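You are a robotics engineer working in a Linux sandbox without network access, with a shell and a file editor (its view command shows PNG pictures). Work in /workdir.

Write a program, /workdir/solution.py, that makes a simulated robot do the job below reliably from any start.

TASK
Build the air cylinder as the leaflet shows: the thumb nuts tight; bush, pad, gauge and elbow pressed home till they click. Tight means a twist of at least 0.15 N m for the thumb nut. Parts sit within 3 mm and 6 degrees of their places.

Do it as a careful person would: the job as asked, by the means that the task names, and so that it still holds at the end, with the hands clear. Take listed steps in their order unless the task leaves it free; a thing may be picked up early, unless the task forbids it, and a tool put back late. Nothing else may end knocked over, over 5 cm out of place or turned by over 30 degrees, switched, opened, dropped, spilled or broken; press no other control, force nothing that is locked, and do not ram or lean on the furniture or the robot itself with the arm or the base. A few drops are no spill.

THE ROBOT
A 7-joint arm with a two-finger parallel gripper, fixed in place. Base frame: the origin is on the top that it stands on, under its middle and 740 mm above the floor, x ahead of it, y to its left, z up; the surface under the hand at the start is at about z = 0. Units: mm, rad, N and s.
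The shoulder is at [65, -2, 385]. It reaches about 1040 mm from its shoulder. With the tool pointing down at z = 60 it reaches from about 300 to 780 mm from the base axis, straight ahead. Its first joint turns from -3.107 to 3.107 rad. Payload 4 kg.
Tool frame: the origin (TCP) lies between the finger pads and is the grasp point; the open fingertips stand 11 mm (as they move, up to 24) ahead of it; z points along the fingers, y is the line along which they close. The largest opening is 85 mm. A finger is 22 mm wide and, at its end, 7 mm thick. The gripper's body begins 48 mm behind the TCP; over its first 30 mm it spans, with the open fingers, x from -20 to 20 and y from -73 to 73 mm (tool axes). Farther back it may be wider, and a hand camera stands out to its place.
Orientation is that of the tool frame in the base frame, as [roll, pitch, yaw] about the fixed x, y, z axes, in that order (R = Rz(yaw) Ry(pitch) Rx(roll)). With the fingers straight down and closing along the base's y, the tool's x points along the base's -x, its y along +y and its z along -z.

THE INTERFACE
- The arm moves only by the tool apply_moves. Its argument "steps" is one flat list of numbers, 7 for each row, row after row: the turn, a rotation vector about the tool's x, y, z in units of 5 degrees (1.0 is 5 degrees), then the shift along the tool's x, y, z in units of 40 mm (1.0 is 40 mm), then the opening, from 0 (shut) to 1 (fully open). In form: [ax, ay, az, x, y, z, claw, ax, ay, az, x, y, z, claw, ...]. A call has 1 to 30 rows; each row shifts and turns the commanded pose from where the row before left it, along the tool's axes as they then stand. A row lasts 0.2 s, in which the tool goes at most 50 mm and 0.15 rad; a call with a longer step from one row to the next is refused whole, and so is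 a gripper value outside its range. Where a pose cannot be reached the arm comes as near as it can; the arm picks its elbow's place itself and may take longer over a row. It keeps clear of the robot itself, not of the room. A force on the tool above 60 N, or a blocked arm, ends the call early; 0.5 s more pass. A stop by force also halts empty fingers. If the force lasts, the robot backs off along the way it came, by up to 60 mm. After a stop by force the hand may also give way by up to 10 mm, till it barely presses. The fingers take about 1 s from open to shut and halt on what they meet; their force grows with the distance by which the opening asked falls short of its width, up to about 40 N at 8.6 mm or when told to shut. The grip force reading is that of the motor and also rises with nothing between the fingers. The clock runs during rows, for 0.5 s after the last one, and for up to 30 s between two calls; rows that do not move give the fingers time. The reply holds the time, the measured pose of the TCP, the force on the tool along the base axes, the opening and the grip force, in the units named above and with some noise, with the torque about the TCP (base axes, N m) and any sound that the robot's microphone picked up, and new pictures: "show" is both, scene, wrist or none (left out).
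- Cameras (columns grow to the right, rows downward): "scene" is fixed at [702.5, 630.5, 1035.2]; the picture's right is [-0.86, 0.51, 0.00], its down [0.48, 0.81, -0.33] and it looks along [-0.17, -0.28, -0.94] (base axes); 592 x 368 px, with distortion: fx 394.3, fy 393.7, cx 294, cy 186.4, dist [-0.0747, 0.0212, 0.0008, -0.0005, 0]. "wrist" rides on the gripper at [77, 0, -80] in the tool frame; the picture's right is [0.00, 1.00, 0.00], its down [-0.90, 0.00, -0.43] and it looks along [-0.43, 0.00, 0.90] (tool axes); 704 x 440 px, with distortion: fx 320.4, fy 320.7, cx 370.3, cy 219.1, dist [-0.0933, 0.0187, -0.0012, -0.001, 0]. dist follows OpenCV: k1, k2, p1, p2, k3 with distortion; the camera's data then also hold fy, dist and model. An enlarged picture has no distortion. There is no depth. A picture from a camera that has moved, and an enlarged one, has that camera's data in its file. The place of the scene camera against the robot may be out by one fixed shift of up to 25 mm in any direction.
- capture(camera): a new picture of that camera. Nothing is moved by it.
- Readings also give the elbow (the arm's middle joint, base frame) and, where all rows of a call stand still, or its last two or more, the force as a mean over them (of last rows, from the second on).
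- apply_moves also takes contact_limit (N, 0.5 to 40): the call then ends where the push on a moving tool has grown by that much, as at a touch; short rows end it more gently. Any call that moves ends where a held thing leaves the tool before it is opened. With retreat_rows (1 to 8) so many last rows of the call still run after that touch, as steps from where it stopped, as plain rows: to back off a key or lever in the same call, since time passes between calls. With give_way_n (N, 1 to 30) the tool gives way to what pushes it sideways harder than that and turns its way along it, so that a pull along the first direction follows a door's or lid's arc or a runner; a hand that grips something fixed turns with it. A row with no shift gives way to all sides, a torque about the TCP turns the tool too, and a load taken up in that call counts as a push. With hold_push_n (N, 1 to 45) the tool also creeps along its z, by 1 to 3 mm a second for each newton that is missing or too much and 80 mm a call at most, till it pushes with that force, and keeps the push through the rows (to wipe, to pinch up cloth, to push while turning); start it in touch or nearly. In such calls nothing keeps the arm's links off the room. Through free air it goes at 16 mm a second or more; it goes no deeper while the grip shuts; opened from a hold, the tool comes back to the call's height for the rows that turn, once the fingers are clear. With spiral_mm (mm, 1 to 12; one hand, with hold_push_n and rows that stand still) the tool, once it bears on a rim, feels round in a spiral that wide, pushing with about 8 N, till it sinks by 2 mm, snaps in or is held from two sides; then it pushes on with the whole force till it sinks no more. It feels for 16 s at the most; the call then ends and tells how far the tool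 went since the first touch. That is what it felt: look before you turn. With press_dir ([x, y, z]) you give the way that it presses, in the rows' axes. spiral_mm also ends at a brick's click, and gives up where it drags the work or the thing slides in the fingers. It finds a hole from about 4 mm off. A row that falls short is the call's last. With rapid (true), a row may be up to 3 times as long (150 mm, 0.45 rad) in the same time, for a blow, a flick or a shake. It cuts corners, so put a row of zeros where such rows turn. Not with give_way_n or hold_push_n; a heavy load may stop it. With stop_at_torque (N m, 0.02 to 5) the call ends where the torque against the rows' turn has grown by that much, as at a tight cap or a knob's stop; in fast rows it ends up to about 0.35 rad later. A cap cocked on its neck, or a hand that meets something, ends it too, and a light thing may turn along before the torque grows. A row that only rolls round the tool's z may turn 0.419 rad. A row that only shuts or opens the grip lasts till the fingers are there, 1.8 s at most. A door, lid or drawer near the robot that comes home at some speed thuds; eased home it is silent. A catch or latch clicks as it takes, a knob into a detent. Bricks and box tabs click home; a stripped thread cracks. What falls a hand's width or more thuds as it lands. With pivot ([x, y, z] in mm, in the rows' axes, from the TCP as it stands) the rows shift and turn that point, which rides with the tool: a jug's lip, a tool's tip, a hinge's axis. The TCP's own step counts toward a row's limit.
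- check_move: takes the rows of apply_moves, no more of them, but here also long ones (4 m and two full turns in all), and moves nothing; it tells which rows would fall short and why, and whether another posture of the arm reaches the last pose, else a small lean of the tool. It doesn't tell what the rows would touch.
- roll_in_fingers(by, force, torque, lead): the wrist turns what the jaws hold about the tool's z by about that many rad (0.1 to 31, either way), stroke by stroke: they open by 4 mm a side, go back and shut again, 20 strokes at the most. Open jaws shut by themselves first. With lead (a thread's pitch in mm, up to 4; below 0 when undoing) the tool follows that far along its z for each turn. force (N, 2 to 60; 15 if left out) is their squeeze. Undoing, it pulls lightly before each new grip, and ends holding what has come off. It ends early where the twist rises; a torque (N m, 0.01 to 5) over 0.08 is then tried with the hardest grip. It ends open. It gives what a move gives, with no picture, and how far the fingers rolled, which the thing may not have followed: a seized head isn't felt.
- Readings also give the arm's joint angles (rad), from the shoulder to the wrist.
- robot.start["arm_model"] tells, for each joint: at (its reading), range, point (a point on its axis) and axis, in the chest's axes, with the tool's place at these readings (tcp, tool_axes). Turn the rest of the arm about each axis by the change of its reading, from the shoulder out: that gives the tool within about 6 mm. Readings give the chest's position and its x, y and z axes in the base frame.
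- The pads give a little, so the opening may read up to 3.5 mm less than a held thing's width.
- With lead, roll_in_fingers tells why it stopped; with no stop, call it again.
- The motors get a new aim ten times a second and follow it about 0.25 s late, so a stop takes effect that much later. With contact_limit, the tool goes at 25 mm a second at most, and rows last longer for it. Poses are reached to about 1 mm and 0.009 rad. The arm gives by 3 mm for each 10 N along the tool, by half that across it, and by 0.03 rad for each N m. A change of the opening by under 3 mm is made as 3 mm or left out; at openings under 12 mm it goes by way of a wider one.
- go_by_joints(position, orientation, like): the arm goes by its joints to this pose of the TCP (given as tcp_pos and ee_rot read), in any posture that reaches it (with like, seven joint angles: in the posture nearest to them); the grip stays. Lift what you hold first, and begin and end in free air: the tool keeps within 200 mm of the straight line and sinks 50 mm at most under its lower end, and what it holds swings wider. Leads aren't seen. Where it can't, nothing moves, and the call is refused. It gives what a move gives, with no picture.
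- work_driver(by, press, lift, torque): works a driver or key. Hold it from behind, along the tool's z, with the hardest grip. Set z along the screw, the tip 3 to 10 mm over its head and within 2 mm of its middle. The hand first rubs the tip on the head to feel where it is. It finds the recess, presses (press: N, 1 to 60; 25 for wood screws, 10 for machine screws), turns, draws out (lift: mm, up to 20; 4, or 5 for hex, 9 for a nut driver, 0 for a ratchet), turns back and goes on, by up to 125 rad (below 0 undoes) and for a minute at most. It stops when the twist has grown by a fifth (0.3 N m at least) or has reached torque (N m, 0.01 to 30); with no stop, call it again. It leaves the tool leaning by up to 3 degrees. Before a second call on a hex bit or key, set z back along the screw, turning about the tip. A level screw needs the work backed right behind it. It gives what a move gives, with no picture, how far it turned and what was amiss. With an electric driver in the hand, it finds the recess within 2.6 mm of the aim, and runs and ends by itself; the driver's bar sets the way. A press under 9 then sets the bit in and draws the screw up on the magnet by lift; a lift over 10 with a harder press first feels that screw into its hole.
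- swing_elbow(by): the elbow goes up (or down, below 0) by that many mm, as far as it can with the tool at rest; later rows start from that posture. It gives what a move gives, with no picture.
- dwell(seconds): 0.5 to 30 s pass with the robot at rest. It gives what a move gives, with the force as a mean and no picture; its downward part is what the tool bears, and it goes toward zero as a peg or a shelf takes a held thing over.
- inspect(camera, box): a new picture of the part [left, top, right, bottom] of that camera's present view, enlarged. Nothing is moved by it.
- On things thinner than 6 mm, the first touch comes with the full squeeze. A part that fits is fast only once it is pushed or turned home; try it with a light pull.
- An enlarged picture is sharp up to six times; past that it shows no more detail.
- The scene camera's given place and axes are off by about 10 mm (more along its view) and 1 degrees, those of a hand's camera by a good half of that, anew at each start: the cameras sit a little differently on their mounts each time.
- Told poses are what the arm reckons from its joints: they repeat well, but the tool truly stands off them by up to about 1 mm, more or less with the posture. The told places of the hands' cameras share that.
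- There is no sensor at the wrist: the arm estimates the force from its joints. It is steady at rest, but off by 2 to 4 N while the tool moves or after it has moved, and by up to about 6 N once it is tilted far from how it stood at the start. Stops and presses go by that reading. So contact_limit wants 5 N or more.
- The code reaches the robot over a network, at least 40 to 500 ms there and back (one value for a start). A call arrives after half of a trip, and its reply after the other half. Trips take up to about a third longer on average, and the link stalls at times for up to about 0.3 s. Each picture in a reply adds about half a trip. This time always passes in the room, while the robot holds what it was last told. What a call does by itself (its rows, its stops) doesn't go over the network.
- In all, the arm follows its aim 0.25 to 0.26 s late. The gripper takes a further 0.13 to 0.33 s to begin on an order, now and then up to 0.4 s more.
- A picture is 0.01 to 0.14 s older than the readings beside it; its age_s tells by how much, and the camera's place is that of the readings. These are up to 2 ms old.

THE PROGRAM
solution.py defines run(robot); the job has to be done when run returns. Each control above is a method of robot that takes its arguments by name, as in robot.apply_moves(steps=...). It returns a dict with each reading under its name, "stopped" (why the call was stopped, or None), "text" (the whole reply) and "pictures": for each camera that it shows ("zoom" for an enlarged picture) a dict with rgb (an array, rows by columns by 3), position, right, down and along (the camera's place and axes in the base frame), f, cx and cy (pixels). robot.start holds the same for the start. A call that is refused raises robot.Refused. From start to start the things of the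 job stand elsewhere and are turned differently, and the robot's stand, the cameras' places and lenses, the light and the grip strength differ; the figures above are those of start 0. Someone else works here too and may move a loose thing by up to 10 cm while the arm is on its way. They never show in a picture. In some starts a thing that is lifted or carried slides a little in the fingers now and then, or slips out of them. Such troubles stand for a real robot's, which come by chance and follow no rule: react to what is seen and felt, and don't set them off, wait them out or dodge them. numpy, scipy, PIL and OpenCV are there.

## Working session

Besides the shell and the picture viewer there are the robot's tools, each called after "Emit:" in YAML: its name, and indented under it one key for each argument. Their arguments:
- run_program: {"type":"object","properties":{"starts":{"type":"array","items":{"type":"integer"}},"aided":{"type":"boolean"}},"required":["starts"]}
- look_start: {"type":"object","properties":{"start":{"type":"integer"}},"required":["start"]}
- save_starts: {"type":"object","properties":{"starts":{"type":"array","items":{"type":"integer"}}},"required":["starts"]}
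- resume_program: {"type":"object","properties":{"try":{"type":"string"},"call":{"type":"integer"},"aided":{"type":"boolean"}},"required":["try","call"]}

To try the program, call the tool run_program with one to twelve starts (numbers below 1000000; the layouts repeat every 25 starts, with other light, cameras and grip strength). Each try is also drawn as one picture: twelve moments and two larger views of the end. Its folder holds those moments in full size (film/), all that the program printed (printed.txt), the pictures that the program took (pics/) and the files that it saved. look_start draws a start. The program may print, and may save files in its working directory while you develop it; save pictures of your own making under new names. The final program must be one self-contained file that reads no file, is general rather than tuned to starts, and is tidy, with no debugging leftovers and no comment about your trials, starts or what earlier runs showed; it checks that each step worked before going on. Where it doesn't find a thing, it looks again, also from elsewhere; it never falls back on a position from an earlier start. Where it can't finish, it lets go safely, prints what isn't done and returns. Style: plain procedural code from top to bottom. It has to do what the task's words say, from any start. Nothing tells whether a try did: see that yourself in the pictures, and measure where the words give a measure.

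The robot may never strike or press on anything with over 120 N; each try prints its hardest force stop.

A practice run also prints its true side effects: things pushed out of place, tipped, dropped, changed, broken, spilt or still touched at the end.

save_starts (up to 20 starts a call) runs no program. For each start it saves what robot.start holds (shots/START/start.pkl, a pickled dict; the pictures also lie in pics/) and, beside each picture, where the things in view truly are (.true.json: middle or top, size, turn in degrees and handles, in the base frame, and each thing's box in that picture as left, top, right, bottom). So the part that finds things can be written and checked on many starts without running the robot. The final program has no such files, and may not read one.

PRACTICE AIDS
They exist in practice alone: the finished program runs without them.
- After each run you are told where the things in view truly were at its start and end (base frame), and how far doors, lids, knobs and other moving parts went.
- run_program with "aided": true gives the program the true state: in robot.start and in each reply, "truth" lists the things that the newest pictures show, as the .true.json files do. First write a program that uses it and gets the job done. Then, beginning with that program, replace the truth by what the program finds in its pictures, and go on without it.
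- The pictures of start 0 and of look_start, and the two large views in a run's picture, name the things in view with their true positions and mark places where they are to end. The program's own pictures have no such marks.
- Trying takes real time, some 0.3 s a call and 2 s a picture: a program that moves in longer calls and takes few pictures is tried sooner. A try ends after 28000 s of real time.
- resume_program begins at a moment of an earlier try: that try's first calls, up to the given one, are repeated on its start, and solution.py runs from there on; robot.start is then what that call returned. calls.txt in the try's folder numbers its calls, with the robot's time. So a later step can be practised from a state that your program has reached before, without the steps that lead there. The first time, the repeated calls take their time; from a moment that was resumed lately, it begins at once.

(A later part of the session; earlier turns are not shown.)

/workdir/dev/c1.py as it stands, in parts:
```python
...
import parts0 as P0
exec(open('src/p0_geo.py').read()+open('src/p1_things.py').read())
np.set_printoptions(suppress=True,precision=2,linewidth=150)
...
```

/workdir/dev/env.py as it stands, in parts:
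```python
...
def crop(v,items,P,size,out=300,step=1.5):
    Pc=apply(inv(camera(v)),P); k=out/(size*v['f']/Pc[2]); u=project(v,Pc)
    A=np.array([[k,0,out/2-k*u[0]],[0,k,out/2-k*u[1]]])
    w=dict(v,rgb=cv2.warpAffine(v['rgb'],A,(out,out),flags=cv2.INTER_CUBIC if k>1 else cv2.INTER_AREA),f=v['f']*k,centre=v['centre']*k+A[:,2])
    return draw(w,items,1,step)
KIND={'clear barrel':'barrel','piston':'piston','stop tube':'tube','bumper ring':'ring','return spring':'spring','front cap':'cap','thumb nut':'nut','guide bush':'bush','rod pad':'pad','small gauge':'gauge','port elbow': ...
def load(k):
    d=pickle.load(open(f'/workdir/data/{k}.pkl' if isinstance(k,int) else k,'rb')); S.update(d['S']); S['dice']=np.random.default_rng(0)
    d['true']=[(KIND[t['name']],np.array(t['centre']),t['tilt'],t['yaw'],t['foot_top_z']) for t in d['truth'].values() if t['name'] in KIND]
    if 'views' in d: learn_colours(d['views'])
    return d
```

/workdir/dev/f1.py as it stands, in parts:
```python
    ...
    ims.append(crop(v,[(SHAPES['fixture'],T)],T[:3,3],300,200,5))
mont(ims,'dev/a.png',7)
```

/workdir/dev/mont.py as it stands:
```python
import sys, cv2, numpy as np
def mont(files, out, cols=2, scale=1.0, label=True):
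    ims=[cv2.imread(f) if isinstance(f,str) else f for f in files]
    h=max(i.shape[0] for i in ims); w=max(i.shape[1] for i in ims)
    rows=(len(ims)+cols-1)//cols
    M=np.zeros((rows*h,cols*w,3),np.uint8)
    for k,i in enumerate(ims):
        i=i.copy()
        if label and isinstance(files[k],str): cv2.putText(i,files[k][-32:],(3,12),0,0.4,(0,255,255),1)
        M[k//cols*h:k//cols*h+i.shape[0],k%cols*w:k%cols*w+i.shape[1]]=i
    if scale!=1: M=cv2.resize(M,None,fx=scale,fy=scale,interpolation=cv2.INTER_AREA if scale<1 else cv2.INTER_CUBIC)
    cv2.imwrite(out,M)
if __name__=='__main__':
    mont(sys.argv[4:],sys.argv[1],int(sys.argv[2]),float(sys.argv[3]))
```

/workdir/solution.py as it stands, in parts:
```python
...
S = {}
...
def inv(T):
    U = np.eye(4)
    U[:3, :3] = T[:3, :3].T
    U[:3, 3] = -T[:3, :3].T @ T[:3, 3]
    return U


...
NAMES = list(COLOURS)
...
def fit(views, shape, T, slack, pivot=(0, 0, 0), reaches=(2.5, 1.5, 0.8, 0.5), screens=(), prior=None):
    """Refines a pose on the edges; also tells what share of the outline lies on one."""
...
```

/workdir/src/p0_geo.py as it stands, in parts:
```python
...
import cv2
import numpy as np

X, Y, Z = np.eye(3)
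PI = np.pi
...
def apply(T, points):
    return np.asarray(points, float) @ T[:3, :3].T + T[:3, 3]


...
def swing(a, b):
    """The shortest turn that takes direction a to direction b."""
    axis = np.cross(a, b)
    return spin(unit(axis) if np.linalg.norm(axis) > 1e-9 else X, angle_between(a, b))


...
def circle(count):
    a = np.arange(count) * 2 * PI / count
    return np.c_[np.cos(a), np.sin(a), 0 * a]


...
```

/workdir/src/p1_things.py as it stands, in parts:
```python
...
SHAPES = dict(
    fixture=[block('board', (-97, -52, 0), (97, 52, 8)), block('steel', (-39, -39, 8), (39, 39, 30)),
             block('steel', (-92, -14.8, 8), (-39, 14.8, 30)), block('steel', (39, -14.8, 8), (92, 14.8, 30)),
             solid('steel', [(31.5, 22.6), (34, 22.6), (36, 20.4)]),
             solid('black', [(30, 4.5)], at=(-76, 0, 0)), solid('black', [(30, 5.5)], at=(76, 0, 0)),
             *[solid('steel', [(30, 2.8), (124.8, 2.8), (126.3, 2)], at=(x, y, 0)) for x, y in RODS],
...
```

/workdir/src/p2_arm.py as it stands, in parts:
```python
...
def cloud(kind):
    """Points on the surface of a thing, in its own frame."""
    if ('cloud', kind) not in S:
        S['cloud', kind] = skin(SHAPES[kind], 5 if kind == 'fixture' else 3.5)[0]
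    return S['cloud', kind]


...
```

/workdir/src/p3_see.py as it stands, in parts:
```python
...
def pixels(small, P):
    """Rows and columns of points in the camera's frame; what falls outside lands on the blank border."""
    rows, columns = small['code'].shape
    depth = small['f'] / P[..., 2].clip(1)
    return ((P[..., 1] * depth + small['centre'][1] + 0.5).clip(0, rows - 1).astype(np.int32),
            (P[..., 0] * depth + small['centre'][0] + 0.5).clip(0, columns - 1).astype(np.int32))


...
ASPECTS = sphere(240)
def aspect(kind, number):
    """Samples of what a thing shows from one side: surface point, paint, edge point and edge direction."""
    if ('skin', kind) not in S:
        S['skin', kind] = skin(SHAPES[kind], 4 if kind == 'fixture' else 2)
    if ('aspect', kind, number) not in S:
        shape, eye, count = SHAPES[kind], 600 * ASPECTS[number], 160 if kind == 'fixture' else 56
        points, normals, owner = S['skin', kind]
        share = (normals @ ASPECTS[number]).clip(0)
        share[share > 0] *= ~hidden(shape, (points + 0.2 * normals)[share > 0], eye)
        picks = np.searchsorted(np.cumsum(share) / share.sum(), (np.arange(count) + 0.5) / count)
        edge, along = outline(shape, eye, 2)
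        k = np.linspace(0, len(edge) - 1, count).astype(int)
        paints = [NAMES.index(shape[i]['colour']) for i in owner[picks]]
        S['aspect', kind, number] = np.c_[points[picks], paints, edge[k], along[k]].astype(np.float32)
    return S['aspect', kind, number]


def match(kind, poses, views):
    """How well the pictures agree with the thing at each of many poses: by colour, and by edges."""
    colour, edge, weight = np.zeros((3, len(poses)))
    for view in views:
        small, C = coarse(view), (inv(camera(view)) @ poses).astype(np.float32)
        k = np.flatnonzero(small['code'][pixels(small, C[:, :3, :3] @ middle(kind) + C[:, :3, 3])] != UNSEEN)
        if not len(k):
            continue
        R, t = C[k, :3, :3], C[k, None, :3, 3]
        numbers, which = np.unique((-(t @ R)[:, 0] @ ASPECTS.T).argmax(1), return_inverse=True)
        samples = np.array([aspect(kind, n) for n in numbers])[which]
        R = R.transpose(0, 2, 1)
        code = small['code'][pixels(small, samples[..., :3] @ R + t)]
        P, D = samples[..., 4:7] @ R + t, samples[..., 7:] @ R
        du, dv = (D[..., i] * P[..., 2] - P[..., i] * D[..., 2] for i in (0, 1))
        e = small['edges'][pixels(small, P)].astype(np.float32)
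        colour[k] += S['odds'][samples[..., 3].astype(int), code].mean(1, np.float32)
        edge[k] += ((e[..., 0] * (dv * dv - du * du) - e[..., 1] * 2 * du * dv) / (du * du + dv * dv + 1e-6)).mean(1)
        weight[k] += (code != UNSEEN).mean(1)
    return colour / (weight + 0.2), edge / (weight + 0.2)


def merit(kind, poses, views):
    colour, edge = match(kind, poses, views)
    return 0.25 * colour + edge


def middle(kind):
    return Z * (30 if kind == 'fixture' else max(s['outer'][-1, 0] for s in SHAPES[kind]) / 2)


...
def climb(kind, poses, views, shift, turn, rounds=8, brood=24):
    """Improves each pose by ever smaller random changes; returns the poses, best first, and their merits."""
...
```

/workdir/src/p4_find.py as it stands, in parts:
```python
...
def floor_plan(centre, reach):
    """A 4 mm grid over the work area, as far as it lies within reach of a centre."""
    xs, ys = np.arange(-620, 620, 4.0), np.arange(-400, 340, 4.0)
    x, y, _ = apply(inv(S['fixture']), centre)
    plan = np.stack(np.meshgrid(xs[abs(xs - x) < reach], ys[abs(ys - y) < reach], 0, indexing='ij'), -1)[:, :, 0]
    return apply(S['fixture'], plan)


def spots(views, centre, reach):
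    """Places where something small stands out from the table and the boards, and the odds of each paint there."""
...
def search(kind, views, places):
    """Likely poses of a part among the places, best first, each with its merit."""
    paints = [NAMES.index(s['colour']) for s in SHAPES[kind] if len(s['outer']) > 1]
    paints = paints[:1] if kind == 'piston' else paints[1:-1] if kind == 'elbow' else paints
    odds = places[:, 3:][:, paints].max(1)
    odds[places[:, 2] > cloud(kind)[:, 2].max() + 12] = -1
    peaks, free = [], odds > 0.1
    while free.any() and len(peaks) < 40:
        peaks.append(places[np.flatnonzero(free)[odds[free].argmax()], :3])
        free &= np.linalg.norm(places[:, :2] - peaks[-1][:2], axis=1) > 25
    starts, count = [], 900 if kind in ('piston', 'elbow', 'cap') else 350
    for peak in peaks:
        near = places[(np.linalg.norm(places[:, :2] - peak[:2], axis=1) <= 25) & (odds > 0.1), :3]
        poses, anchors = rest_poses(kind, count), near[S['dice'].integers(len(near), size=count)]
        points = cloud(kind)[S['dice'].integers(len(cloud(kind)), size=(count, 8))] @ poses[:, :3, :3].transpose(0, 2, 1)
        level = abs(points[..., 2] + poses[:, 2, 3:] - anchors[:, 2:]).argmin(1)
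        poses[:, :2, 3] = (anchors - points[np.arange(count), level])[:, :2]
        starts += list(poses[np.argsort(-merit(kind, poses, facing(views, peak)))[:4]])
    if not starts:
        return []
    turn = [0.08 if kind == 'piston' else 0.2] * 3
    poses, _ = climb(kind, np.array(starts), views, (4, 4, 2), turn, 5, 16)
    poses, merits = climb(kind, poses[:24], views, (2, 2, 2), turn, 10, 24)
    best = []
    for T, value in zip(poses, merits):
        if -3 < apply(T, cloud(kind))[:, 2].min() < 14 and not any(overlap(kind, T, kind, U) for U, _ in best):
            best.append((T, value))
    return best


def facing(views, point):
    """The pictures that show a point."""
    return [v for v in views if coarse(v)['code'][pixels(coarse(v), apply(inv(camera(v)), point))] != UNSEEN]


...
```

```bash
cd /workdir && cat dev/env.py dev/hook.py dev/g3.py dev/g4.py build.py; cat dev/mock1.py; ls runs | tail -30
```

```text
import sys,pickle,glob,json,time,os
sys.path.insert(0,'/workdir/dev')
for _f in sorted(glob.glob('/workdir/src/p*.py')): exec(compile(open(_f).read(),_f,'exec'))
from mont import mont
np.set_printoptions(suppress=True,precision=2,linewidth=170)
def note(*a): pass
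S['dice']=np.random.default_rng(0)
def draw(v,items,k=1,step=1.5,img=None):
    im=cv2.resize(v['rgb'][...,::-1].copy(),None,fx=k,fy=k,interpolation=cv2.INTER_CUBIC) if img is None else img
    for shape,T,*col in items:
        C=inv(camera(v))@T
        P,_=outline(shape,inv(C)[:3,3],step)
        for u in (project(v,apply(C,P))+.5)*k-.5:
            if abs(u).max()<4000: cv2.circle(im,(int(u[0]*16),int(u[1]*16)),9,col[0] if col else (255,0,255),-1,cv2.LINE_AA,4)
    return im
def crop(v,items,P,size,out=300,step=1.5):
    Pc=apply(inv(camera(v)),P); k=out/(size*v['f']/Pc[2]); u=project(v,Pc)
    A=np.array([[k,0,out/2-k*u[0]],[0,k,out/2-k*u[1]]])
    w=dict(v,rgb=cv2.warpAffine(v['rgb'],A,(out,out),flags=cv2.INTER_CUBIC if k>1 else cv2.INTER_AREA),f=v['f']*k,centre=v['centre']*k+A[:,2])
    return draw(w,items,1,step)
KIND={'clear barrel':'barrel','piston':'piston','stop tube':'tube','bumper ring':'ring','return spring':'spring','front cap':'cap','thumb nut':'nut','guide bush':'bush','rod pad':'pad','small gauge':'gauge','port elbow':'elbow'}
def load(k):
    d=pickle.load(open(f'/workdir/data/{k}.pkl' if isinstance(k,int) else k,'rb')); S.update(d['S']); S['dice']=np.random.default_rng(0)
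    d['true']=[(KIND[t['name']],np.array(t['centre']),t['tilt'],t['yaw'],t['foot_top_z']) for t in d['truth'].values() if t['name'] in KIND]
    if 'views' in d: learn_colours(d['views'])
    return d

# ---- development hook
import pickle as _pk, time as _tm, traceback as _tb
np.set_printoptions(suppress=True, precision=1, linewidth=200)
cv2.setNumThreads(1)
_D = dict(calls=0, truth={}, log=open('log.txt', 'w'), clock=0)
def _fmt(a):
    return ' '.join(f'{x:.2f}' if isinstance(x, (float, np.floating)) else str(x) for x in a)
def note(*a):
    print(f"[{_D['calls']} {_D['clock']:.0f}s]", _fmt(a), file=_D['log'], flush=True)
def _strip(x):
    if isinstance(x, dict): return {k: _strip(v) for k, v in x.items() if k != 'coarse'}
    if isinstance(x, list): return [_strip(v) for v in x]
    return x
def keep(name, **data):
    st = {k: v for k, v in S.items() if isinstance(k, str) and k not in ('robot', 'odds')}
    _pk.dump(dict(S=st, truth=_D['truth'], calls=_D['calls'], **_strip(data)), open(f"{name}.pkl", 'wb'))
_call = call
def call(control, **kw):
    r = _call(control, **kw)
    _D['calls'] += 1; _D['clock'] = r.get('clock', _D['clock'])
    for t in r.get('truth') or []:
        key = t['name'] if t['name'] != 'thumb nut' else (t['name'], *[round(c / 6) for c in t['centre']])
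        _D['truth'][key] = t
    if 'joint angles' in r:
        _D['q'] = r['joint angles']
        if r['stopped'] or control != 'apply_moves' or abs(r['joint angles'][2]) > 1.25:
            note('  <', control, r['stopped'], 'q', np.array(r['joint angles']), 'F', S['force'], '|', ' '.join(l for l in r['text'].split('\n') if l.split(':')[0] not in ('clock','tcp_pos','ee_rot','wrist_force','torque','grip_width','finger_force','joint angles','elbow','chest position','chest axes') and not l.startswith('truth'))[:300])
    _D['reply'] = r
    return r
_run = run
def run(robot):
    t = _tm.time()
    try:
        _run(robot)
    except Exception:
        note(_tb.format_exc()); print(_tb.format_exc()[-400:])
    note('end real', _tm.time() - t, 'cpu', _tm.process_time())
exec(open('/workdir/dev/env.py').read())
cv2.setNumThreads(1)
GT,_=pickle.load(open('data/gt.pkl','rb'))
R={}
for k in map(int,sys.argv[2:]):
    d=load(k); V=d['views']; t=time.time(); pl=spots(V,S['fixture'][:3,3],700); t1=time.time()-t
    for kind in RESTS:
        t=time.time(); C=search(kind,V,pl); R[k,kind]=(C,time.time()-t)
pickle.dump(R,open(sys.argv[1],'wb'))
exec(open('/workdir/dev/env.py').read())
GT,_=pickle.load(open('data/gt.pkl','rb'))
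R={}; [R.update(pickle.load(open(f,'rb'))) for f in ('data/r0.pkl','data/r1.pkl')]
for kind in RESTS:
    good=[];bad={};miss=[]
    for (k,kk),(C,t) in R.items():
        if kk!=kind: continue
        hit=set()
        for T,m in C:
            c=apply(T,middle(kind)); ds=[np.linalg.norm(apply(o[1],middle(o[0]))-c) for o in GT[k]]; j=int(np.argmin(ds)); o=GT[k][j]
            if o[0]==kind and ds[j]<5:
                a=np.degrees(angle_between(T[:3,2],o[1][:3,2])); a=min(a,180-a) if kind in('barrel','tube','ring','spring') else a
                if kind=='elbow': a=np.degrees(np.linalg.norm(turn_of(inv(T)@o[1])))
                if a<15: good.append(m); hit.add(j); continue
            n=(o[0] if ds[j]<25 else '-'); bad[n]=max(bad.get(n,0),round(float(m),2))
        miss+=[(k,o[6]) for j,o in enumerate(GT[k]) if o[0]==kind and j not in hit]
    print(kind,'t',round(np.mean([t for (k,kk),(C,t) in R.items() if kk==kind]),1),'good',np.percentile(good,[0,10,50]),'bad',dict(sorted(bad.items(),key=lambda x:-x[1])[:4]),'miss',miss)
import glob,sys,re
src=''.join(open(f).read() for f in sorted(glob.glob('/workdir/src/p*.py')))
if len(sys.argv)>1 and sys.argv[1]=='final':
    src=re.sub(r'(?m)^\s*(note|keep)\(.*\)\n','',src)
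else:
    src=src.replace("import itertools\n","import itertools, os\nos.environ['OPENBLAS_NUM_THREADS']='1'\n",1)+open('/workdir/dev/hook.py').read()
    for f in sys.argv[1:]: src+=open(f).read()
compile(src,'solution.py','exec')
open('/workdir/solution.py','w').write(src); print(len(src.split('\n')),'lines')
exec(open('/workdir/dev/env.py').read())
from scipy.spatial.transform import Rotation as Rot
def step_q(q,goal):
    for _ in range(3):
        T,P,A=links(q); J=np.c_[np.cross(A,T[:3,3]-P),A].T; q=q+np.linalg.pinv(J)@np.r_[(goal-T)[:3,3],turn_of(goal@inv(T))]
    return q
class Mock:
    def __init__(s,k):
        s.start=pickle.load(open(f'/workdir/shots/{k}/start.pkl','rb')); take_readings(s.start); s.T=S['tool'].copy(); s.q=S['joints']; s.rows=0; s.n=0; s.w=85
    def apply_moves(s,steps,**kw):
        r=np.reshape(steps,(-1,7)); assert 0<len(r)<=30; s.n+=1
        for x in r:
            assert np.linalg.norm(x[:3])*np.radians(5)<=.15 and np.linalg.norm(x[3:6])*40<=50
            s.T=s.T@frame(x[3:6]*40,x[:3]*np.radians(5)); s.rows+=1; s.w=x[6]*85
            s.q=step_q(s.q,s.T)
        return dict(stopped=None,tcp_pos=s.T[:3,3].copy(),ee_rot=Rot.from_matrix(s.T[:3,:3]).as_euler('xyz'),grip_width=s.w,wrist_force=[0,0,0],**{'joint angles':s.q})
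if __name__=='__main__':
  for k,fx in ((0,frame((525,272,0),(0,0,PI))),(3,frame((556,-172,0),(0,0,-PI/4))),(13,frame((274,-470,0),(0,0,-PI/2))),(1,frame((370,277,0)))):
    m=Mock(k); t=time.time(); n=[]
    def picture(p,size):
        C=S['tool']@S['mount']; n.append((round(S['tool'][2,3]),round(np.degrees(angle_between(C[:3,3]-p,Z))),round(S['joints'][6],1))); return {}
    learn_colours=lambda v:True
    spot_fixture=lambda v:(fx,1)
    climb=lambda k,p,*a:(p,0); fit=lambda v,s,T,*a,**k:(T,1); measure=lambda v,*a:dict(view=v); solve=lambda f,T,*a,**k:T
    prepare(m); survey(); print(k,m.n,m.rows,round(time.time()-t,1),len(n),[tuple(map(float,x)) for x in n].__repr__().replace('.0',''))
015_start0
015_start3
015_start7
016_start0
016_start3
017_start23
018_start0
018_start1
018_start10
018_start11
018_start12
018_start2
018_start4
018_start5
018_start6
018_start7
018_start8
018_start9
019_start13
019_start14
019_start15
019_start16
019_start17
019_start18
019_start19
019_start20
019_start21
019_start22
019_start23
019_start24
```

View /workdir/start0/pics/000_scene.png

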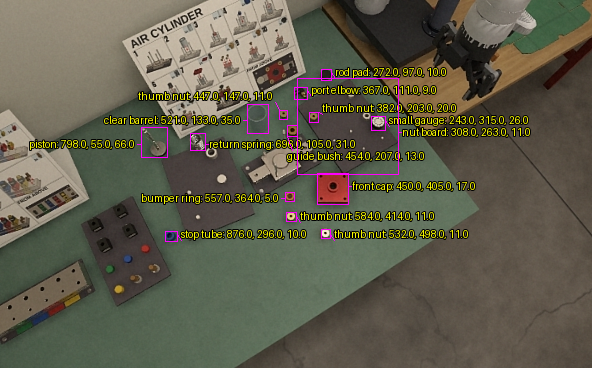

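```bash
cd /workdir && ls pics | head -50; python3 - <<'E'
exec(open('/workdir/dev/env.py').read())
d=load(0)
for k,t in d['truth'].items(): print(k,t)
print(S['fixture'])
E
```

```text
clear barrel {'name': 'clear barrel', 'centre': [521.0, 133.0, 35.0], 'size': [54.0, 54.0, 70.0], 'yaw': -90.0, 'tilt': 0, 'foot_top_z': [0.0, 70.0]}
piston {'name': 'piston', 'centre': [798.0, 55.0, 66.0], 'size': [45.0, 45.0, 131.0], 'yaw': -43.0, 'tilt': 0, 'foot_top_z': [0.0, 131.0]}
stop tube {'name': 'stop tube', 'centre': [876.0, 296.0, 10.0], 'size': [25.0, 25.0, 20.0], 'yaw': 59.0, 'tilt': 0, 'foot_top_z': [0.0, 20.0]}
bumper ring {'name': 'bumper ring', 'centre': [557.0, 364.0, 5.0], 'size': [23.0, 23.0, 10.0], 'yaw': 72.0, 'tilt': 0, 'foot_top_z': [0.0, 10.0]}
return spring {'name': 'return spring', 'centre': [696.0, 105.0, 31.0], 'size': [33.0, 33.0, 43.0], 'yaw': -17.0, 'tilt': 0, 'foot_top_z': [9.0, 52.0]}
front cap {'name': 'front cap', 'centre': [450.0, 405.0, 17.0], 'size': [80.0, 80.0, 34.0], 'yaw': -122.0, 'tilt': 0, 'foot_top_z': [0.0, 34.0]}
('thumb nut', 89, 83, 2) {'name': 'thumb nut', 'centre': [532.0, 498.0, 11.0], 'size': [22.0, 22.0, 21.0], 'yaw': -58.0, 'tilt': 0, 'foot_top_z': [0.0, 21.0]}
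('thumb nut', 97, 69, 2) {'name': 'thumb nut', 'centre': [584.0, 414.0, 11.0], 'size': [22.0, 22.0, 21.0], 'yaw': 93.0, 'tilt': 0, 'foot_top_z': [0.0, 21.0]}
('thumb nut', 64, 34, 3) {'name': 'thumb nut', 'centre': [382.0, 203.0, 20.0], 'size': [22.0, 22.0, 21.0], 'yaw': -153.0, 'tilt': 0, 'foot_top_z': [9.0, 30.0]}
('thumb nut', 74, 24, 2) {'name': 'thumb nut', 'centre': [447.0, 147.0, 11.0], 'size': [22.0, 22.0, 21.0], 'yaw': -96.0, 'tilt': 0, 'foot_top_z': [0.0, 21.0]}
guide bush {'name': 'guide bush', 'centre': [454.0, 207.0, 13.0], 'size': [28.0, 28.0, 25.0], 'yaw': 7.0, 'tilt': 0, 'foot_top_z': [0.0, 25.0]}
rod pad {'name': 'rod pad', 'centre': [272.0, 97.0, 10.0], 'size': [32.0, 32.0, 20.0], 'yaw': 77.0, 'tilt': 0, 'foot_top_z': [0.0, 20.0]}
small gauge {'name': 'small gauge', 'centre': [243.0, 315.0, 26.0], 'size': [36.0, 36.0, 34.0], 'yaw': -80.0, 'tilt': 0, 'foot_top_z': [9.0, 43.0]}
port elbow {'name': 'port elbow', 'centre': [367.0, 111.0, 9.0], 'size': [19.0, 27.0, 37.0], 'yaw': -49.0, 'tilt': 94, 'foot_top_z': [-3.0, 21.0]}
nut board {'name': 'nut board', 'centre': [308.0, 263.0, 11.0], 'size': [184.0, 244.0, 21.0], 'yaw': 180.0, 'tilt': 0, 'foot_top_z': [0.0, 21.0]}
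piston board {'name': 'piston board', 'centre': [733.0, 222.0, 14.0], 'size': [184.0, 244.0, 27.0], 'yaw': 172.0, 'tilt': 0, 'foot_top_z': [0.0, 27.0]}
air cylinder leaflet {'name': 'air cylinder leaflet', 'centre': [524.0, -42.0, 133.0], 'size': [420.0, 193.0, 265.0], 'yaw': -180.0, 'tilt': 0, 'foot_top_z': [0.0, 265.0]}
bronze silencer {'name': 'bronze silencer', 'centre': [945.0, 353.0, 29.0], 'size': [17.0, 15.0, 36.0], 'yaw': 180.0, 'tilt': 0, 'foot_top_z': [11.0, 47.0]}
banded coaster {'name': 'banded coaster', 'centre': [-145.0, 292.0, 52.0], 'size': [95.0, 95.0, 12.0], 'yaw': -180.0, 'tilt': 90, 'foot_top_z': [4.0, 99.0]}
solenoid coil {'name': 'solenoid coil', 'centre': [959.0, 171.0, 22.0], 'size': [24.0, 28.0, 26.0], 'yaw': 180.0, 'tilt': 0, 'foot_top_z': [9.0, 35.0]}
[[ -1.    -0.     0.   530.  ]
 [  0.    -1.     0.   273.13]
 [  0.     0.     1.    -0.12]
 [  0.     0.     0.     1.  ]]
```

```bash
cd /workdir && cat > dev/g5.py <<'E'
exec(open('/workdir/dev/env.py').read())
GT,_=pickle.load(open('data/gt.pkl','rb'))
for k in (0,3):
    d=load(k); V=d['views']; pl=spots(V,S['fixture'][:3,3],700); print(k,len(pl))
    for o in GT[k]:
        if o[0] in('piston','spring'):
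            kind=o[0]; T=o[1]; print(kind,T[:3,3],merit(kind,T[None],V))
            near=pl[np.linalg.norm(pl[:,:2]-T[:2,3],axis=1)<25]
            paint=NAMES.index(SHAPES[kind][0]['colour'])
            for h in (6,16,26,74):
                n=near[abs(near[:,2]-h)<2]; print('  h',h,len(n), n[:,3+paint].max() if len(n) else 0)
            print('  all',(pl[:,3+paint]>0.1).sum(),np.percentile(pl[:,3+paint][pl[:,3+paint]>.1],[50,75,90,99]))
            for U,m in search(kind,V,pl)[:4]: print('   ',U[:3,3],U[:3,2],round(m,2))
E
python3 dev/g5.py
```

```text
0 56837
piston [798.14  54.62   0.75] [1.03]
  h 6 115 2.5
  h 16 106 2.5
  h 26 90 2.5
  h 74 34 1.8922271728515625
  all 34204 [1.83 2.5  2.5  2.5 ]
    [1124.15  121.24  128.24] [-0.21 -0.35 -0.91] 0.9
    [1112.23  105.95  118.75] [ 0.34 -0.26 -0.9 ] 0.87
    [1170.49 -147.94   22.6 ] [-0.48  0.87 -0.13] 0.78
    [1069.26  319.49  112.16] [ 0.48 -0.23 -0.85] 0.76
spring [696.34 104.41   8.94] [0.93]
  h 6 85 2.5
  h 16 89 2.5
  h 26 101 2.5
  h 74 73 2.5
  all 35805 [1.9  2.35 2.5  2.5 ]
    [1154.65  273.09   36.67] [-0.8  -0.01 -0.6 ] 0.88
    [1061.07  -20.88   26.53] [-0.94 -0.04 -0.34] 0.85
    [1126.51   -8.83   31.91] [-0.82 -0.48 -0.31] 0.82
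    [1056.1    19.2    32.35] [-0.89 -0.01 -0.46] 0.81
3 53137
piston [503.49  20.39   0.57] [1.04]
  h 6 115 2.5
  h 16 108 2.5
  h 26 102 2.5
  h 74 53 1.9635416666666667
  all 34064 [1.17 2.28 2.5  2.5 ]
    [387.71 490.76  25.6 ] [-0.25 -0.95 -0.17] 0.88
    [305.18 514.8  110.56] [ 0.38 -0.47 -0.8 ] 0.83
    [187.27 223.25  97.12] [-0.45  0.49 -0.75] 0.78
    [360.01 456.95  23.5 ] [ 0.03 -1.    0.09] 0.74
spring [ 672.33 -173.26   -0.01] [0.97]
  h 6 85 2.5
  h 16 93 2.5
  h 26 91 2.5
  h 74 31 1.40185546875
  all 38012 [1.31 2.36 2.5  2.5 ]
    [147.83 245.05  12.79] [-0.53  0.56  0.64] 0.85
    [ 94.08 249.47  19.58] [ 0.7   0.7  -0.13] 0.84
    [336.6  433.94  25.7 ] [ 0.93 -0.21 -0.29] 0.81
    [295.55 439.42  20.82] [0.61 0.63 0.48] 0.8
```

```bash
cd /workdir && cat > dev/g6.py <<'E'
exec(open('/workdir/dev/env.py').read())
GT,_=pickle.load(open('data/gt.pkl','rb'))
im=np.full((800,1300,3),255,np.uint8)
col=dict(barrel=(200,200,0),piston=(0,0,0),tube=(255,0,0),ring=(0,140,255),spring=(128,128,128),cap=(0,0,255),nut=(0,160,160),bush=(0,100,0),pad=(128,0,128),gauge=(255,0,255),elbow=(0,255,0))
allp=[]
for k in GT:
    d=load(k)
    for o in GT[k]:
        p=apply(inv(S['fixture']),apply(o[1],middle(o[0]))); allp.append(p)
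        cv2.circle(im,(int(650+p[0]),int(400-p[1])),4,col[o[0]],-1)
    for t in d['truth'].values():
        if t['name'] not in KIND:
            p=apply(inv(S['fixture']),t['centre']); cv2.putText(im,t['name'][:5],(int(650+p[0]),int(400-p[1])),0,.3,(100,100,200))
    p=apply(inv(S['fixture']),(0,0,0)); cv2.putText(im,'R',(int(650+p[0]),int(400-p[1])),0,.5,(0,0,0),2)
cv2.rectangle(im,(650-97,400-52),(650+97,400+52),(0,0,0))
cv2.imwrite('dev/a.png',im); allp=np.array(allp); print(allp.min(0),allp.max(0))
E
python3 dev/g6.py
```

```text
[-417.2  -264.81    4.24] [378.12 266.14  75.37]
```

View /workdir/dev/a.png

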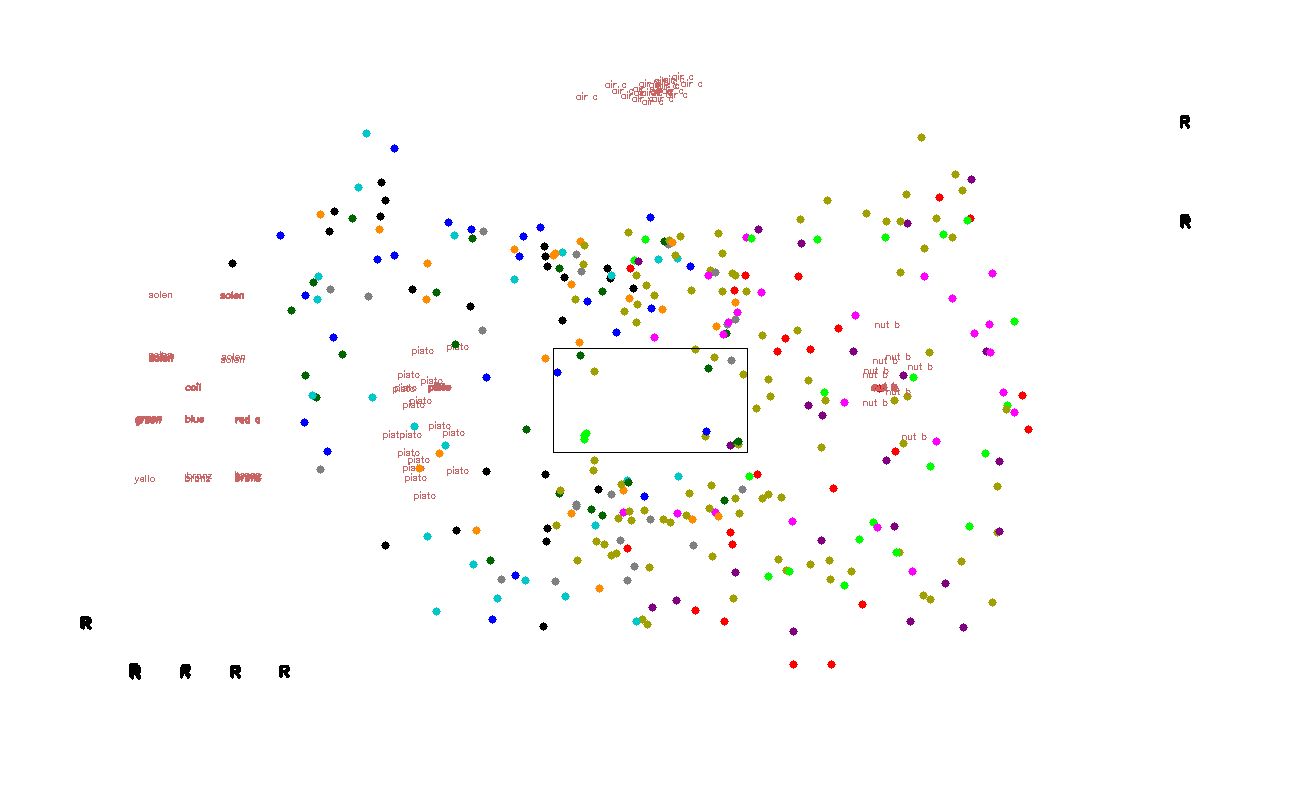

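```bash
cd /workdir && python3 - <<'E'
import re
p='src/p3_see.py'; s=open(p).read()
s=s.replace('''    """Samples of what a thing shows from one side: surface point, paint, edge point and edge direction."""''','''    """Samples of what a thing shows from one side: surface point, paint, edge point and direction, point beside it."""''')
s=s.replace('''        S['aspect', kind, number] = np.c_[points[picks], paints, edge[k], along[k]].astype(np.float32)
''','''        flat = swing(Z, ASPECTS[number])[:3, :3]
        round_about = points[picks, None] + np.vstack([r * circle(7) for r in (5, 9, 14)]) @ flat.T
        apart = cKDTree(points @ flat[:, :2]).query(round_about @ flat[:, :2])[0]
        beside = round_about[np.arange(count), abs(apart - 4.5).argmin(1)]
        beside[apart.max(1) < 3] = beside[apart.max(1).argmax()]
        S['aspect', kind, number] = np.c_[points[picks], paints, edge[k], along[k], beside].astype(np.float32)
''')
s=s.replace('''        code = small['code'][pixels(small, samples[..., :3] @ R + t)]
        P, D = samples[..., 4:7] @ R + t, samples[..., 7:] @ R
''','''        code, beside = (small['code'][pixels(small, samples[..., i:i + 3] @ R + t)] for i in (0, 10))
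        paint, P, D = samples[..., 3].astype(int), samples[..., 4:7] @ R + t, samples[..., 7:10] @ R
''')
s=s.replace('''        colour[k] += S['odds'][samples[..., 3].astype(int), code].mean(1, np.float32)
''','''        colour[k] += (S['odds'][paint, code].astype(np.float32) - 0.7 * S['odds'][paint, beside].astype(np.float32).clip(0)).mean(1)
''')
open(p,'w').write(s)
p='src/p0_geo.py'; s=open(p).read()
s=s.replace("import numpy as np\n","import numpy as np\nfrom scipy.spatial import cKDTree\n",1)
open(p,'w').write(s)
p='src/p4_find.py'; s=open(p).read()
s=s.replace("while free.any() and len(peaks) < 40:","while free.any() and len(peaks) < 250:")
s=s.replace("np.arange(-620, 620, 4.0), np.arange(-400, 340, 4.0)","np.arange(-540, 540, 4.0), np.arange(-380, 340, 4.0)")
s=s.replace("""    poses, _ = climb(kind, np.array(starts), views, (4, 4, 2), turn, 5, 16)
""","""    starts = np.array(starts)
    poses, _ = climb(kind, starts[np.argsort(-merit(kind, starts, views))[:160]], views, (4, 4, 2), turn, 5, 16)
""")
open(p,'w').write(s)
p='dev/g4.py'; s=open(p).read()
s=s.replace("np.percentile(good,[0,10,50])","np.percentile(good or [0],[0,10,50])")
open(p,'w').write(s)
E
export OPENBLAS_NUM_THREADS=1; time (python3 dev/g3.py data/r0.pkl 0 1 2 3 4 5 6 7 8 9 10 11 & python3 dev/g3.py data/r1.pkl 12 13 14 15 16 18 19 20 21 23 24; wait); python3 dev/g4.py
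```

```text
barrel t 2.8 good [0.51 0.65 0.76] bad {'-': 0.73} miss []
piston t 5.5 good [0.76 0.92 1.02] bad {'-': 0.76, 'piston': 0.57} miss [(6, 47), (7, 99)]
tube t 0.2 good [0.99 1.05 1.14] bad {'-': 0.54} miss []
ring t 0.2 good [1.06 1.12 1.2 ] bad {'bush': 0.8, 'nut': 0.18, '-': 0.16, 'gauge': 0.05} miss []
spring t 3.2 good [0.8  0.88 0.95] bad {'-': 0.89, 'gauge': 0.78} miss [(24, 90)]
cap t 0.9 good [0.85 1.11 1.15] bad {'-': 0.12} miss []
nut t 1.3 good [0.81 0.93 1.09] bad {'nut': 1.0, 'bush': 0.81, '-': 0.66, 'gauge': 0.61} miss [(1, 0), (5, 90), (6, 90), (14, 180)]
bush t 1.3 good [0.75 0.81 0.95] bad {'nut': 0.75, '-': 0.66, 'gauge': 0.53} miss []
pad t 3.3 good [0.86 0.9  1.01] bad {'pad': 1.2, '-': 0.79, 'gauge': 0.76, 'spring': 0.66} miss [(6, 0)]
gauge t 3.4 good [0.78 1.04 1.14] bad {'-': 0.83, 'spring': 0.58, 'pad': 0.53, 'piston': 0.46} miss []
elbow t 6.2 good [0.58 0.68 0.81] bad {'gauge': 0.71, 'pad': 0.69, 'elbow': 0.69, '-': 0.64} miss [(0, 94), (2, 94), (10, 94), (12, 94), (15, 90), (16, 94), (18, 94), (19, 94)]
real	5m50.827s
user	11m5.301s
sys	0m0.828s
```

```bash
cd /workdir && cat > dev/g7.py <<'E'
exec(open('/workdir/dev/env.py').read())
GT,_=pickle.load(open('data/gt.pkl','rb'))
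R={}; [R.update(pickle.load(open(f,'rb'))) for f in ('data/r0.pkl','data/r1.pkl')]
rows={}
for (k,kind),(C,t) in R.items():
    for T,m in C:
        c=apply(T,middle(kind)); ds=[np.linalg.norm(apply(o[1],middle(o[0]))-c) for o in GT[k]]; j=int(np.argmin(ds)); o=GT[k][j]
        if ds[j]>25: rows.setdefault(kind,[]).append((m,k,T))
ims=[]
pick=[(kind,*r) for kind in ('barrel','piston','spring','pad','gauge','elbow') for r in sorted(rows[kind],key=lambda r:-r[0])[:6]]
out={}
for k in sorted({p[2] for p in pick}):
    d=load(k)
    for i,(kind,m,kk,T) in enumerate(pick):
        if kk!=k: continue
        c=apply(T,middle(kind)); V=facing(d['views'],c); v=V[0]
        ag=fit(V,SHAPES[kind],T,(2,2,2,.1,.1,.1),middle(kind))[1]
        im=crop(v,[(SHAPES[kind],T)],c,170 if kind=='piston' else 110,200,3); cv2.putText(im,f'{k} {m:.2f} a{ag:.2f} n{len(V)} {apply(inv(S["fixture"]),c)[:2].astype(int)}',(2,12),0,.36,(0,255,255)); out[i]=im
mont([out[i] for i in range(len(pick))],'dev/a.png',6,1)
E
python3 dev/g7.py
```

```text
(no output)
```

View /workdir/dev/a.png

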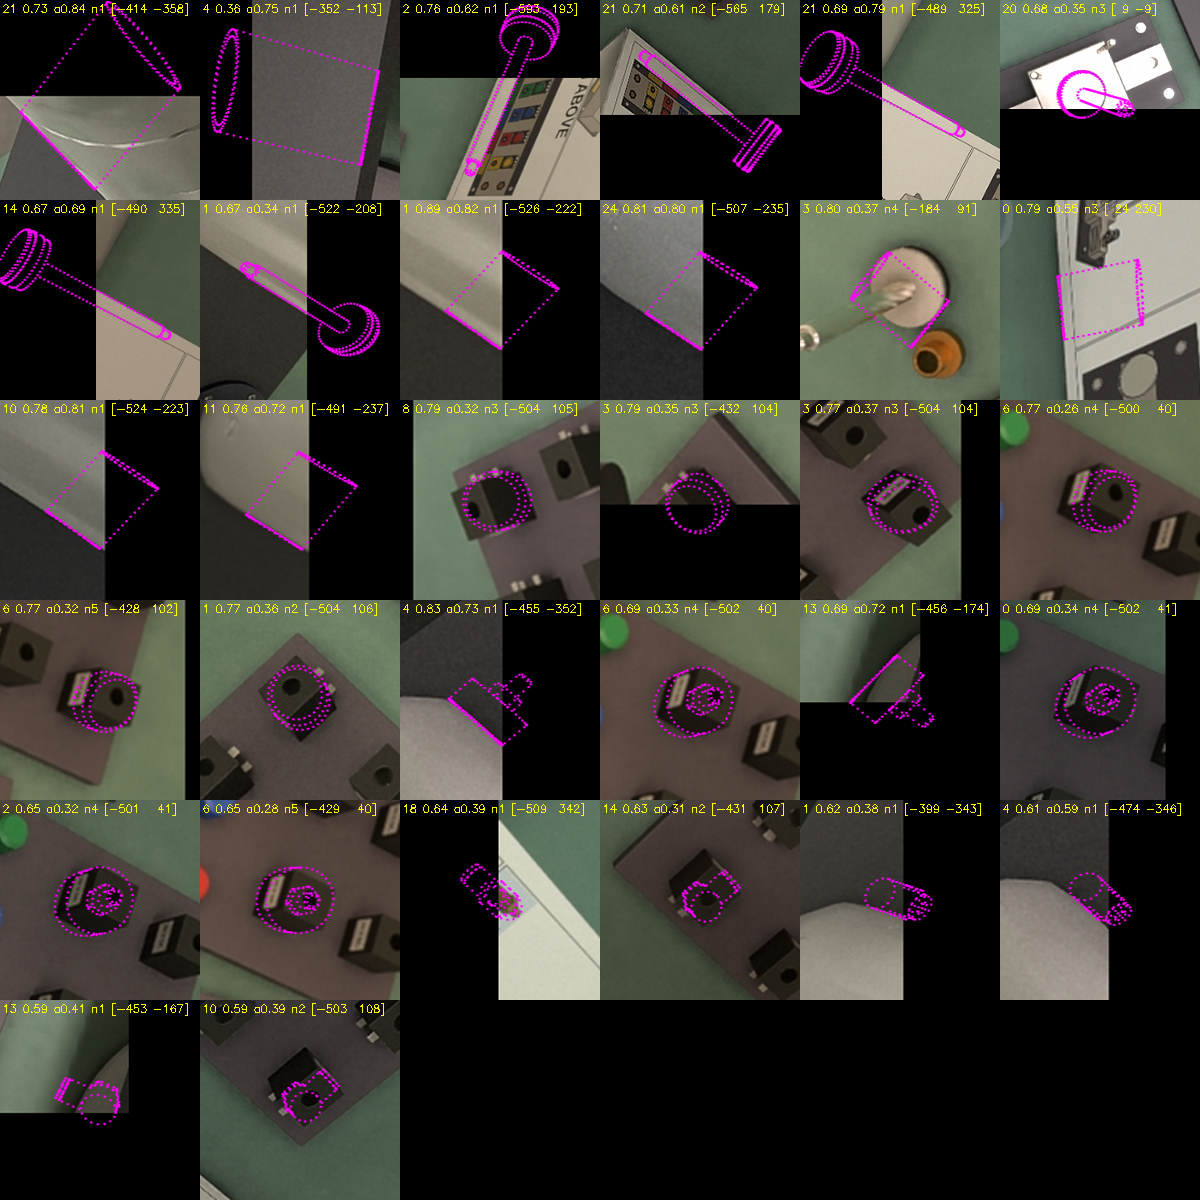

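```bash
cd /workdir && python3 - <<'E'
exec(open('/workdir/dev/env.py').read())
GT,_=pickle.load(open('data/gt.pkl','rb'))
for k in GT:
    for o in GT[k]:
        u=o[1][2,:3]; t=np.degrees(np.arccos(u[2]))
        if o[0]=='elbow' or 3<t<177: print(k,o[0],round(t),round(np.degrees(np.arctan2(u[1],-u[0]))),round(apply(o[1],cloud(o[0]))[:,2].min(),1),[round(float(x),2) for x in o[2:6]],end=' | ')
E
```

```text
0 nut 5 -117 -0.3 [0.23, 0.63, 0.82, 1.01] | 0 elbow 99 176 -1.5 [1.67, 0.29, 0.55, 1.66] | 1 barrel 10 5 1.4 [1.48, 0.49, 0.58, 1.43] | 1 tube 4 58 -1.3 [1.66, 0.65, 0.55, 0.83] | 1 ring 7 53 -1.2 [1.34, 0.69, 0.61, 0.89] | 1 nut 5 -82 -0.3 [1.04, 0.63, 0.62, 1.13] | 1 nut 6 99 0.8 [0.73, 0.62, 0.64, 2.29] | 1 pad 4 5 -0.6 [0.25, 0.64, 0.59, 0.3] | 1 elbow 179 -14 0.4 [1.27, 0.47, 0.52, 1.4] | 2 cap 3 68 -0.1 [1.74, 0.66, 0.81, 0.61] | 2 nut 4 -145 -1.3 [1.9, 0.65, 0.73, 1.64] | 2 elbow 93 161 -2.0 [0.94, 0.29, 0.53, 0.92] | 3 ring 4 113 -0.4 [1.69, 0.79, 0.71, 1.18] | 3 cap 7 99 9.2 [2.03, 0.65, 0.75, 0.77] | 3 elbow 178 -126 -0.2 [1.82, 0.44, 0.59, 1.26] | 4 barrel 4 69 -2.6 [1.45, 0.39, 0.56, 1.56] | 4 ring 4 53 -0.8 [1.64, 0.78, 0.73, 1.36] | 4 nut 3 -101 -1.2 [1.75, 0.61, 0.72, 1.79] | 4 elbow 84 168 8.9 [1.1, 0.35, 0.6, 1.35] | 5 tube 3 34 6.2 [1.41, 0.66, 0.7, 2.53] | 5 nut 3 -1 5.4 [1.43, 0.54, 0.71, 2.79] | 5 nut 92 -4 -1.6 [1.65, 0.33, 0.46, 1.35] | 5 elbow 178 -121 -1.0 [1.55, 0.41, 0.65, 1.53] | 6 piston 46 1 -1.3 [1.65, 0.54, 0.48, 0.8] | 6 tube 3 -88 -0.8 [1.55, 0.73, 0.54, 1.74] | 6 ring 6 -99 -0.9 [1.98, 0.81, 0.63, 1.96] | 6 nut 4 6 -1.3 [1.82, 0.64, 0.77, 2.04] | 6 nut 90 3 -0.3 [1.3, 0.39, 0.45, 1.26] | 6 bush 5 -114 -1.3 [1.73, 0.69, 0.63, 2.33] | 6 elbow 178 -36 0.7 [1.35, 0.44, 0.53, 0.86] | 7 nut 3 -70 -0.7 [1.79, 0.61, 0.64, 0.9] | 7 elbow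 97 178 -1.6 [1.17, 0.33, 0.53, 0.89] | 7 piston 98 4 -0.7 [0.96, 0.44, 0.49, 1.02] | 8 barrel 9 2 0.3 [1.42, 0.42, 0.61, 1.0] | 8 nut 4 53 -1.7 [1.63, 0.53, 0.54, 1.95] | 8 pad 7 137 -1.0 [0.81, 0.65, 0.55, 0.6] | 8 elbow 95 174 0.3 [1.51, 0.25, 0.5, 1.31] | 9 ring 4 80 -0.6 [1.54, 0.8, 0.72, 2.18] | 9 nut 8 91 -1.3 [1.95, 0.63, 0.75, 2.38] | 9 nut 4 29 6.6 [1.17, 0.49, 0.66, 2.68] | 9 elbow 177 -66 -0.5 [1.07, 0.49, 0.65, 1.2] | 10 barrel 13 19 0.8 [1.81, 0.44, 0.73, 0.95] | 10 nut 4 87 -0.2 [1.76, 0.6, 0.67, 0.84] | 10 nut 5 93 -0.5 [1.64, 0.61, 0.72, 1.0] | 10 elbow 91 166 7.2 [0.96, 0.28, 0.56, 0.76] | 11 ring 40 -11 0.8 [1.73, 0.69, 0.66, 1.25] | 11 nut 8 44 -1.6 [1.96, 0.65, 0.66, 2.44] | 11 nut 3 -38 8.2 [1.3, 0.69, 0.77, 1.2] | 11 nut 4 92 -1.1 [1.76, 0.55, 0.61, 1.69] | 11 elbow 93 173 0.2 [1.16, 0.28, 0.54, 0.65] | 12 ring 5 53 -0.5 [1.77, 0.79, 0.65, 0.53] | 12 nut 5 138 7.0 [1.53, 0.53, 0.68, 1.76] | 12 nut 4 158 -0.4 [1.63, 0.65, 0.71, 0.66] | 12 nut 6 15 -1.0 [1.3, 0.67, 0.75, 1.34] | 12 nut 4 -66 -0.9 [1.8, 0.65, 0.69, 1.09] | 12 elbow 95 173 8.7 [0.92, 0.28, 0.57, 1.37] | 13 nut 4 105 -0.3 [1.02, 0.63, 0.64, 1.08] | 13 nut 5 -16 -1.1 [1.06, 0.6, 0.58, 1.51] | 13 elbow 94 176 8.7 [0.93, 0.24, 0.51, 1.61] | 14 piston 99 1 -1.8 [1.13, 0.47, 0.57, 1.95] | 14 ring 28 0 -0.5 [1.81, 0.7, 0.66, 2.15] | 14 nut 3 -71 -1.8 [1.75, 0.6, 0.58, 2.3] | 14 nut 4 -86 -2.6 [1.54, 0.63, 0.66, 3.01] | 14 nut 176 81 -2.4 [1.75, 0.6, 0.61, 2.89] | 14 pad 4 128 -0.4 [-0.06, 0.7, 0.72, 0.9] | 14 elbow 98 -179 -3.4 [1.23, 0.3, 0.49, 3.02] | 15 nut 7 -26 -1.3 [1.51, 0.63, 0.67, 2.12] | 15 nut 3 -115 -1.3 [1.1, 0.58, 0.71, 1.56] | 15 bush 9 -99 -2.6 [1.6, 0.64, 0.7, 2.63] | 15 elbow 88 171 8.0 [1.09, 0.35, 0.58, 1.49] | 16 elbow 95 170 8.3 [0.99, 0.32, 0.61, 0.78] | 16 barrel 12 0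 0.3 [1.49, 0.46, 0.76, 0.43] | 18 barrel 13 -11 -0.5 [1.96, 0.38, 0.55, 1.41] | 18 ring 39 -23 0.6 [1.79, 0.64, 0.65, 1.44] | 18 elbow 95 -175 -1.0 [1.39, 0.37, 0.6, 1.22] | 19 ring 5 85 -0.2 [1.76, 0.76, 0.77, 1.22] | 19 cap 9 -166 6.1 [1.93, 0.62, 0.77, 0.6] | 19 nut 5 -113 -0.5 [1.49, 0.65, 0.71, 1.32] | 19 elbow 95 121 -2.7 [0.96, 0.32, 0.6, 4.84] | 20 ring 4 78 -0.9 [1.53, 0.79, 0.7, 1.14] | 20 nut 3 -152 -0.5 [1.69, 0.65, 0.73, 1.36] | 20 elbow 93 171 -1.7 [1.21, 0.4, 0.54, 2.27] | 21 piston 96 2 0.8 [1.35, 0.44, 0.61, 0.77] | 21 nut 3 139 -0.7 [1.72, 0.62, 0.8, 1.11] | 21 elbow 162 159 -0.7 [1.38, 0.44, 0.73, 0.1] | 22 barrel 11 0 0.8 [0.0, 0.0, 0.0, 0.0] | 22 tube 6 -132 9.2 [1.63, 0.6, 0.64, 1.84] | 22 ring 7 -115 -0.2 [2.03, 0.81, 0.77, 1.77] | 22 nut 3 136 -0.1 [1.78, 0.67, 0.74, 0.76] | 22 nut 3 -103 7.7 [2.0, 0.65, 0.78, 1.33] | 22 bush 12 -112 -0.6 [1.8, 0.7, 0.67, 2.97] | 22 elbow 180 0 0.5 [0.0, 0.0, 0.0, 0.0] | 23 tube 4 -22 6.2 [1.27, 0.61, 0.52, 1.52] | 23 elbow 93 175 0.3 [0.99, 0.32, 0.55, 1.35] | 24 ring 4 27 -0.9 [1.61, 0.79, 0.76, 1.09] | 24 spring 88 3 -1.4 [1.22, 0.3, 0.5, 1.58] | 24 nut 4 92 8.2 [1.69, 0.65, 0.78, 1.43] | 24 elbow 163 140 0.3 [1.66, 0.39, 0.56, 1.31] | 
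```

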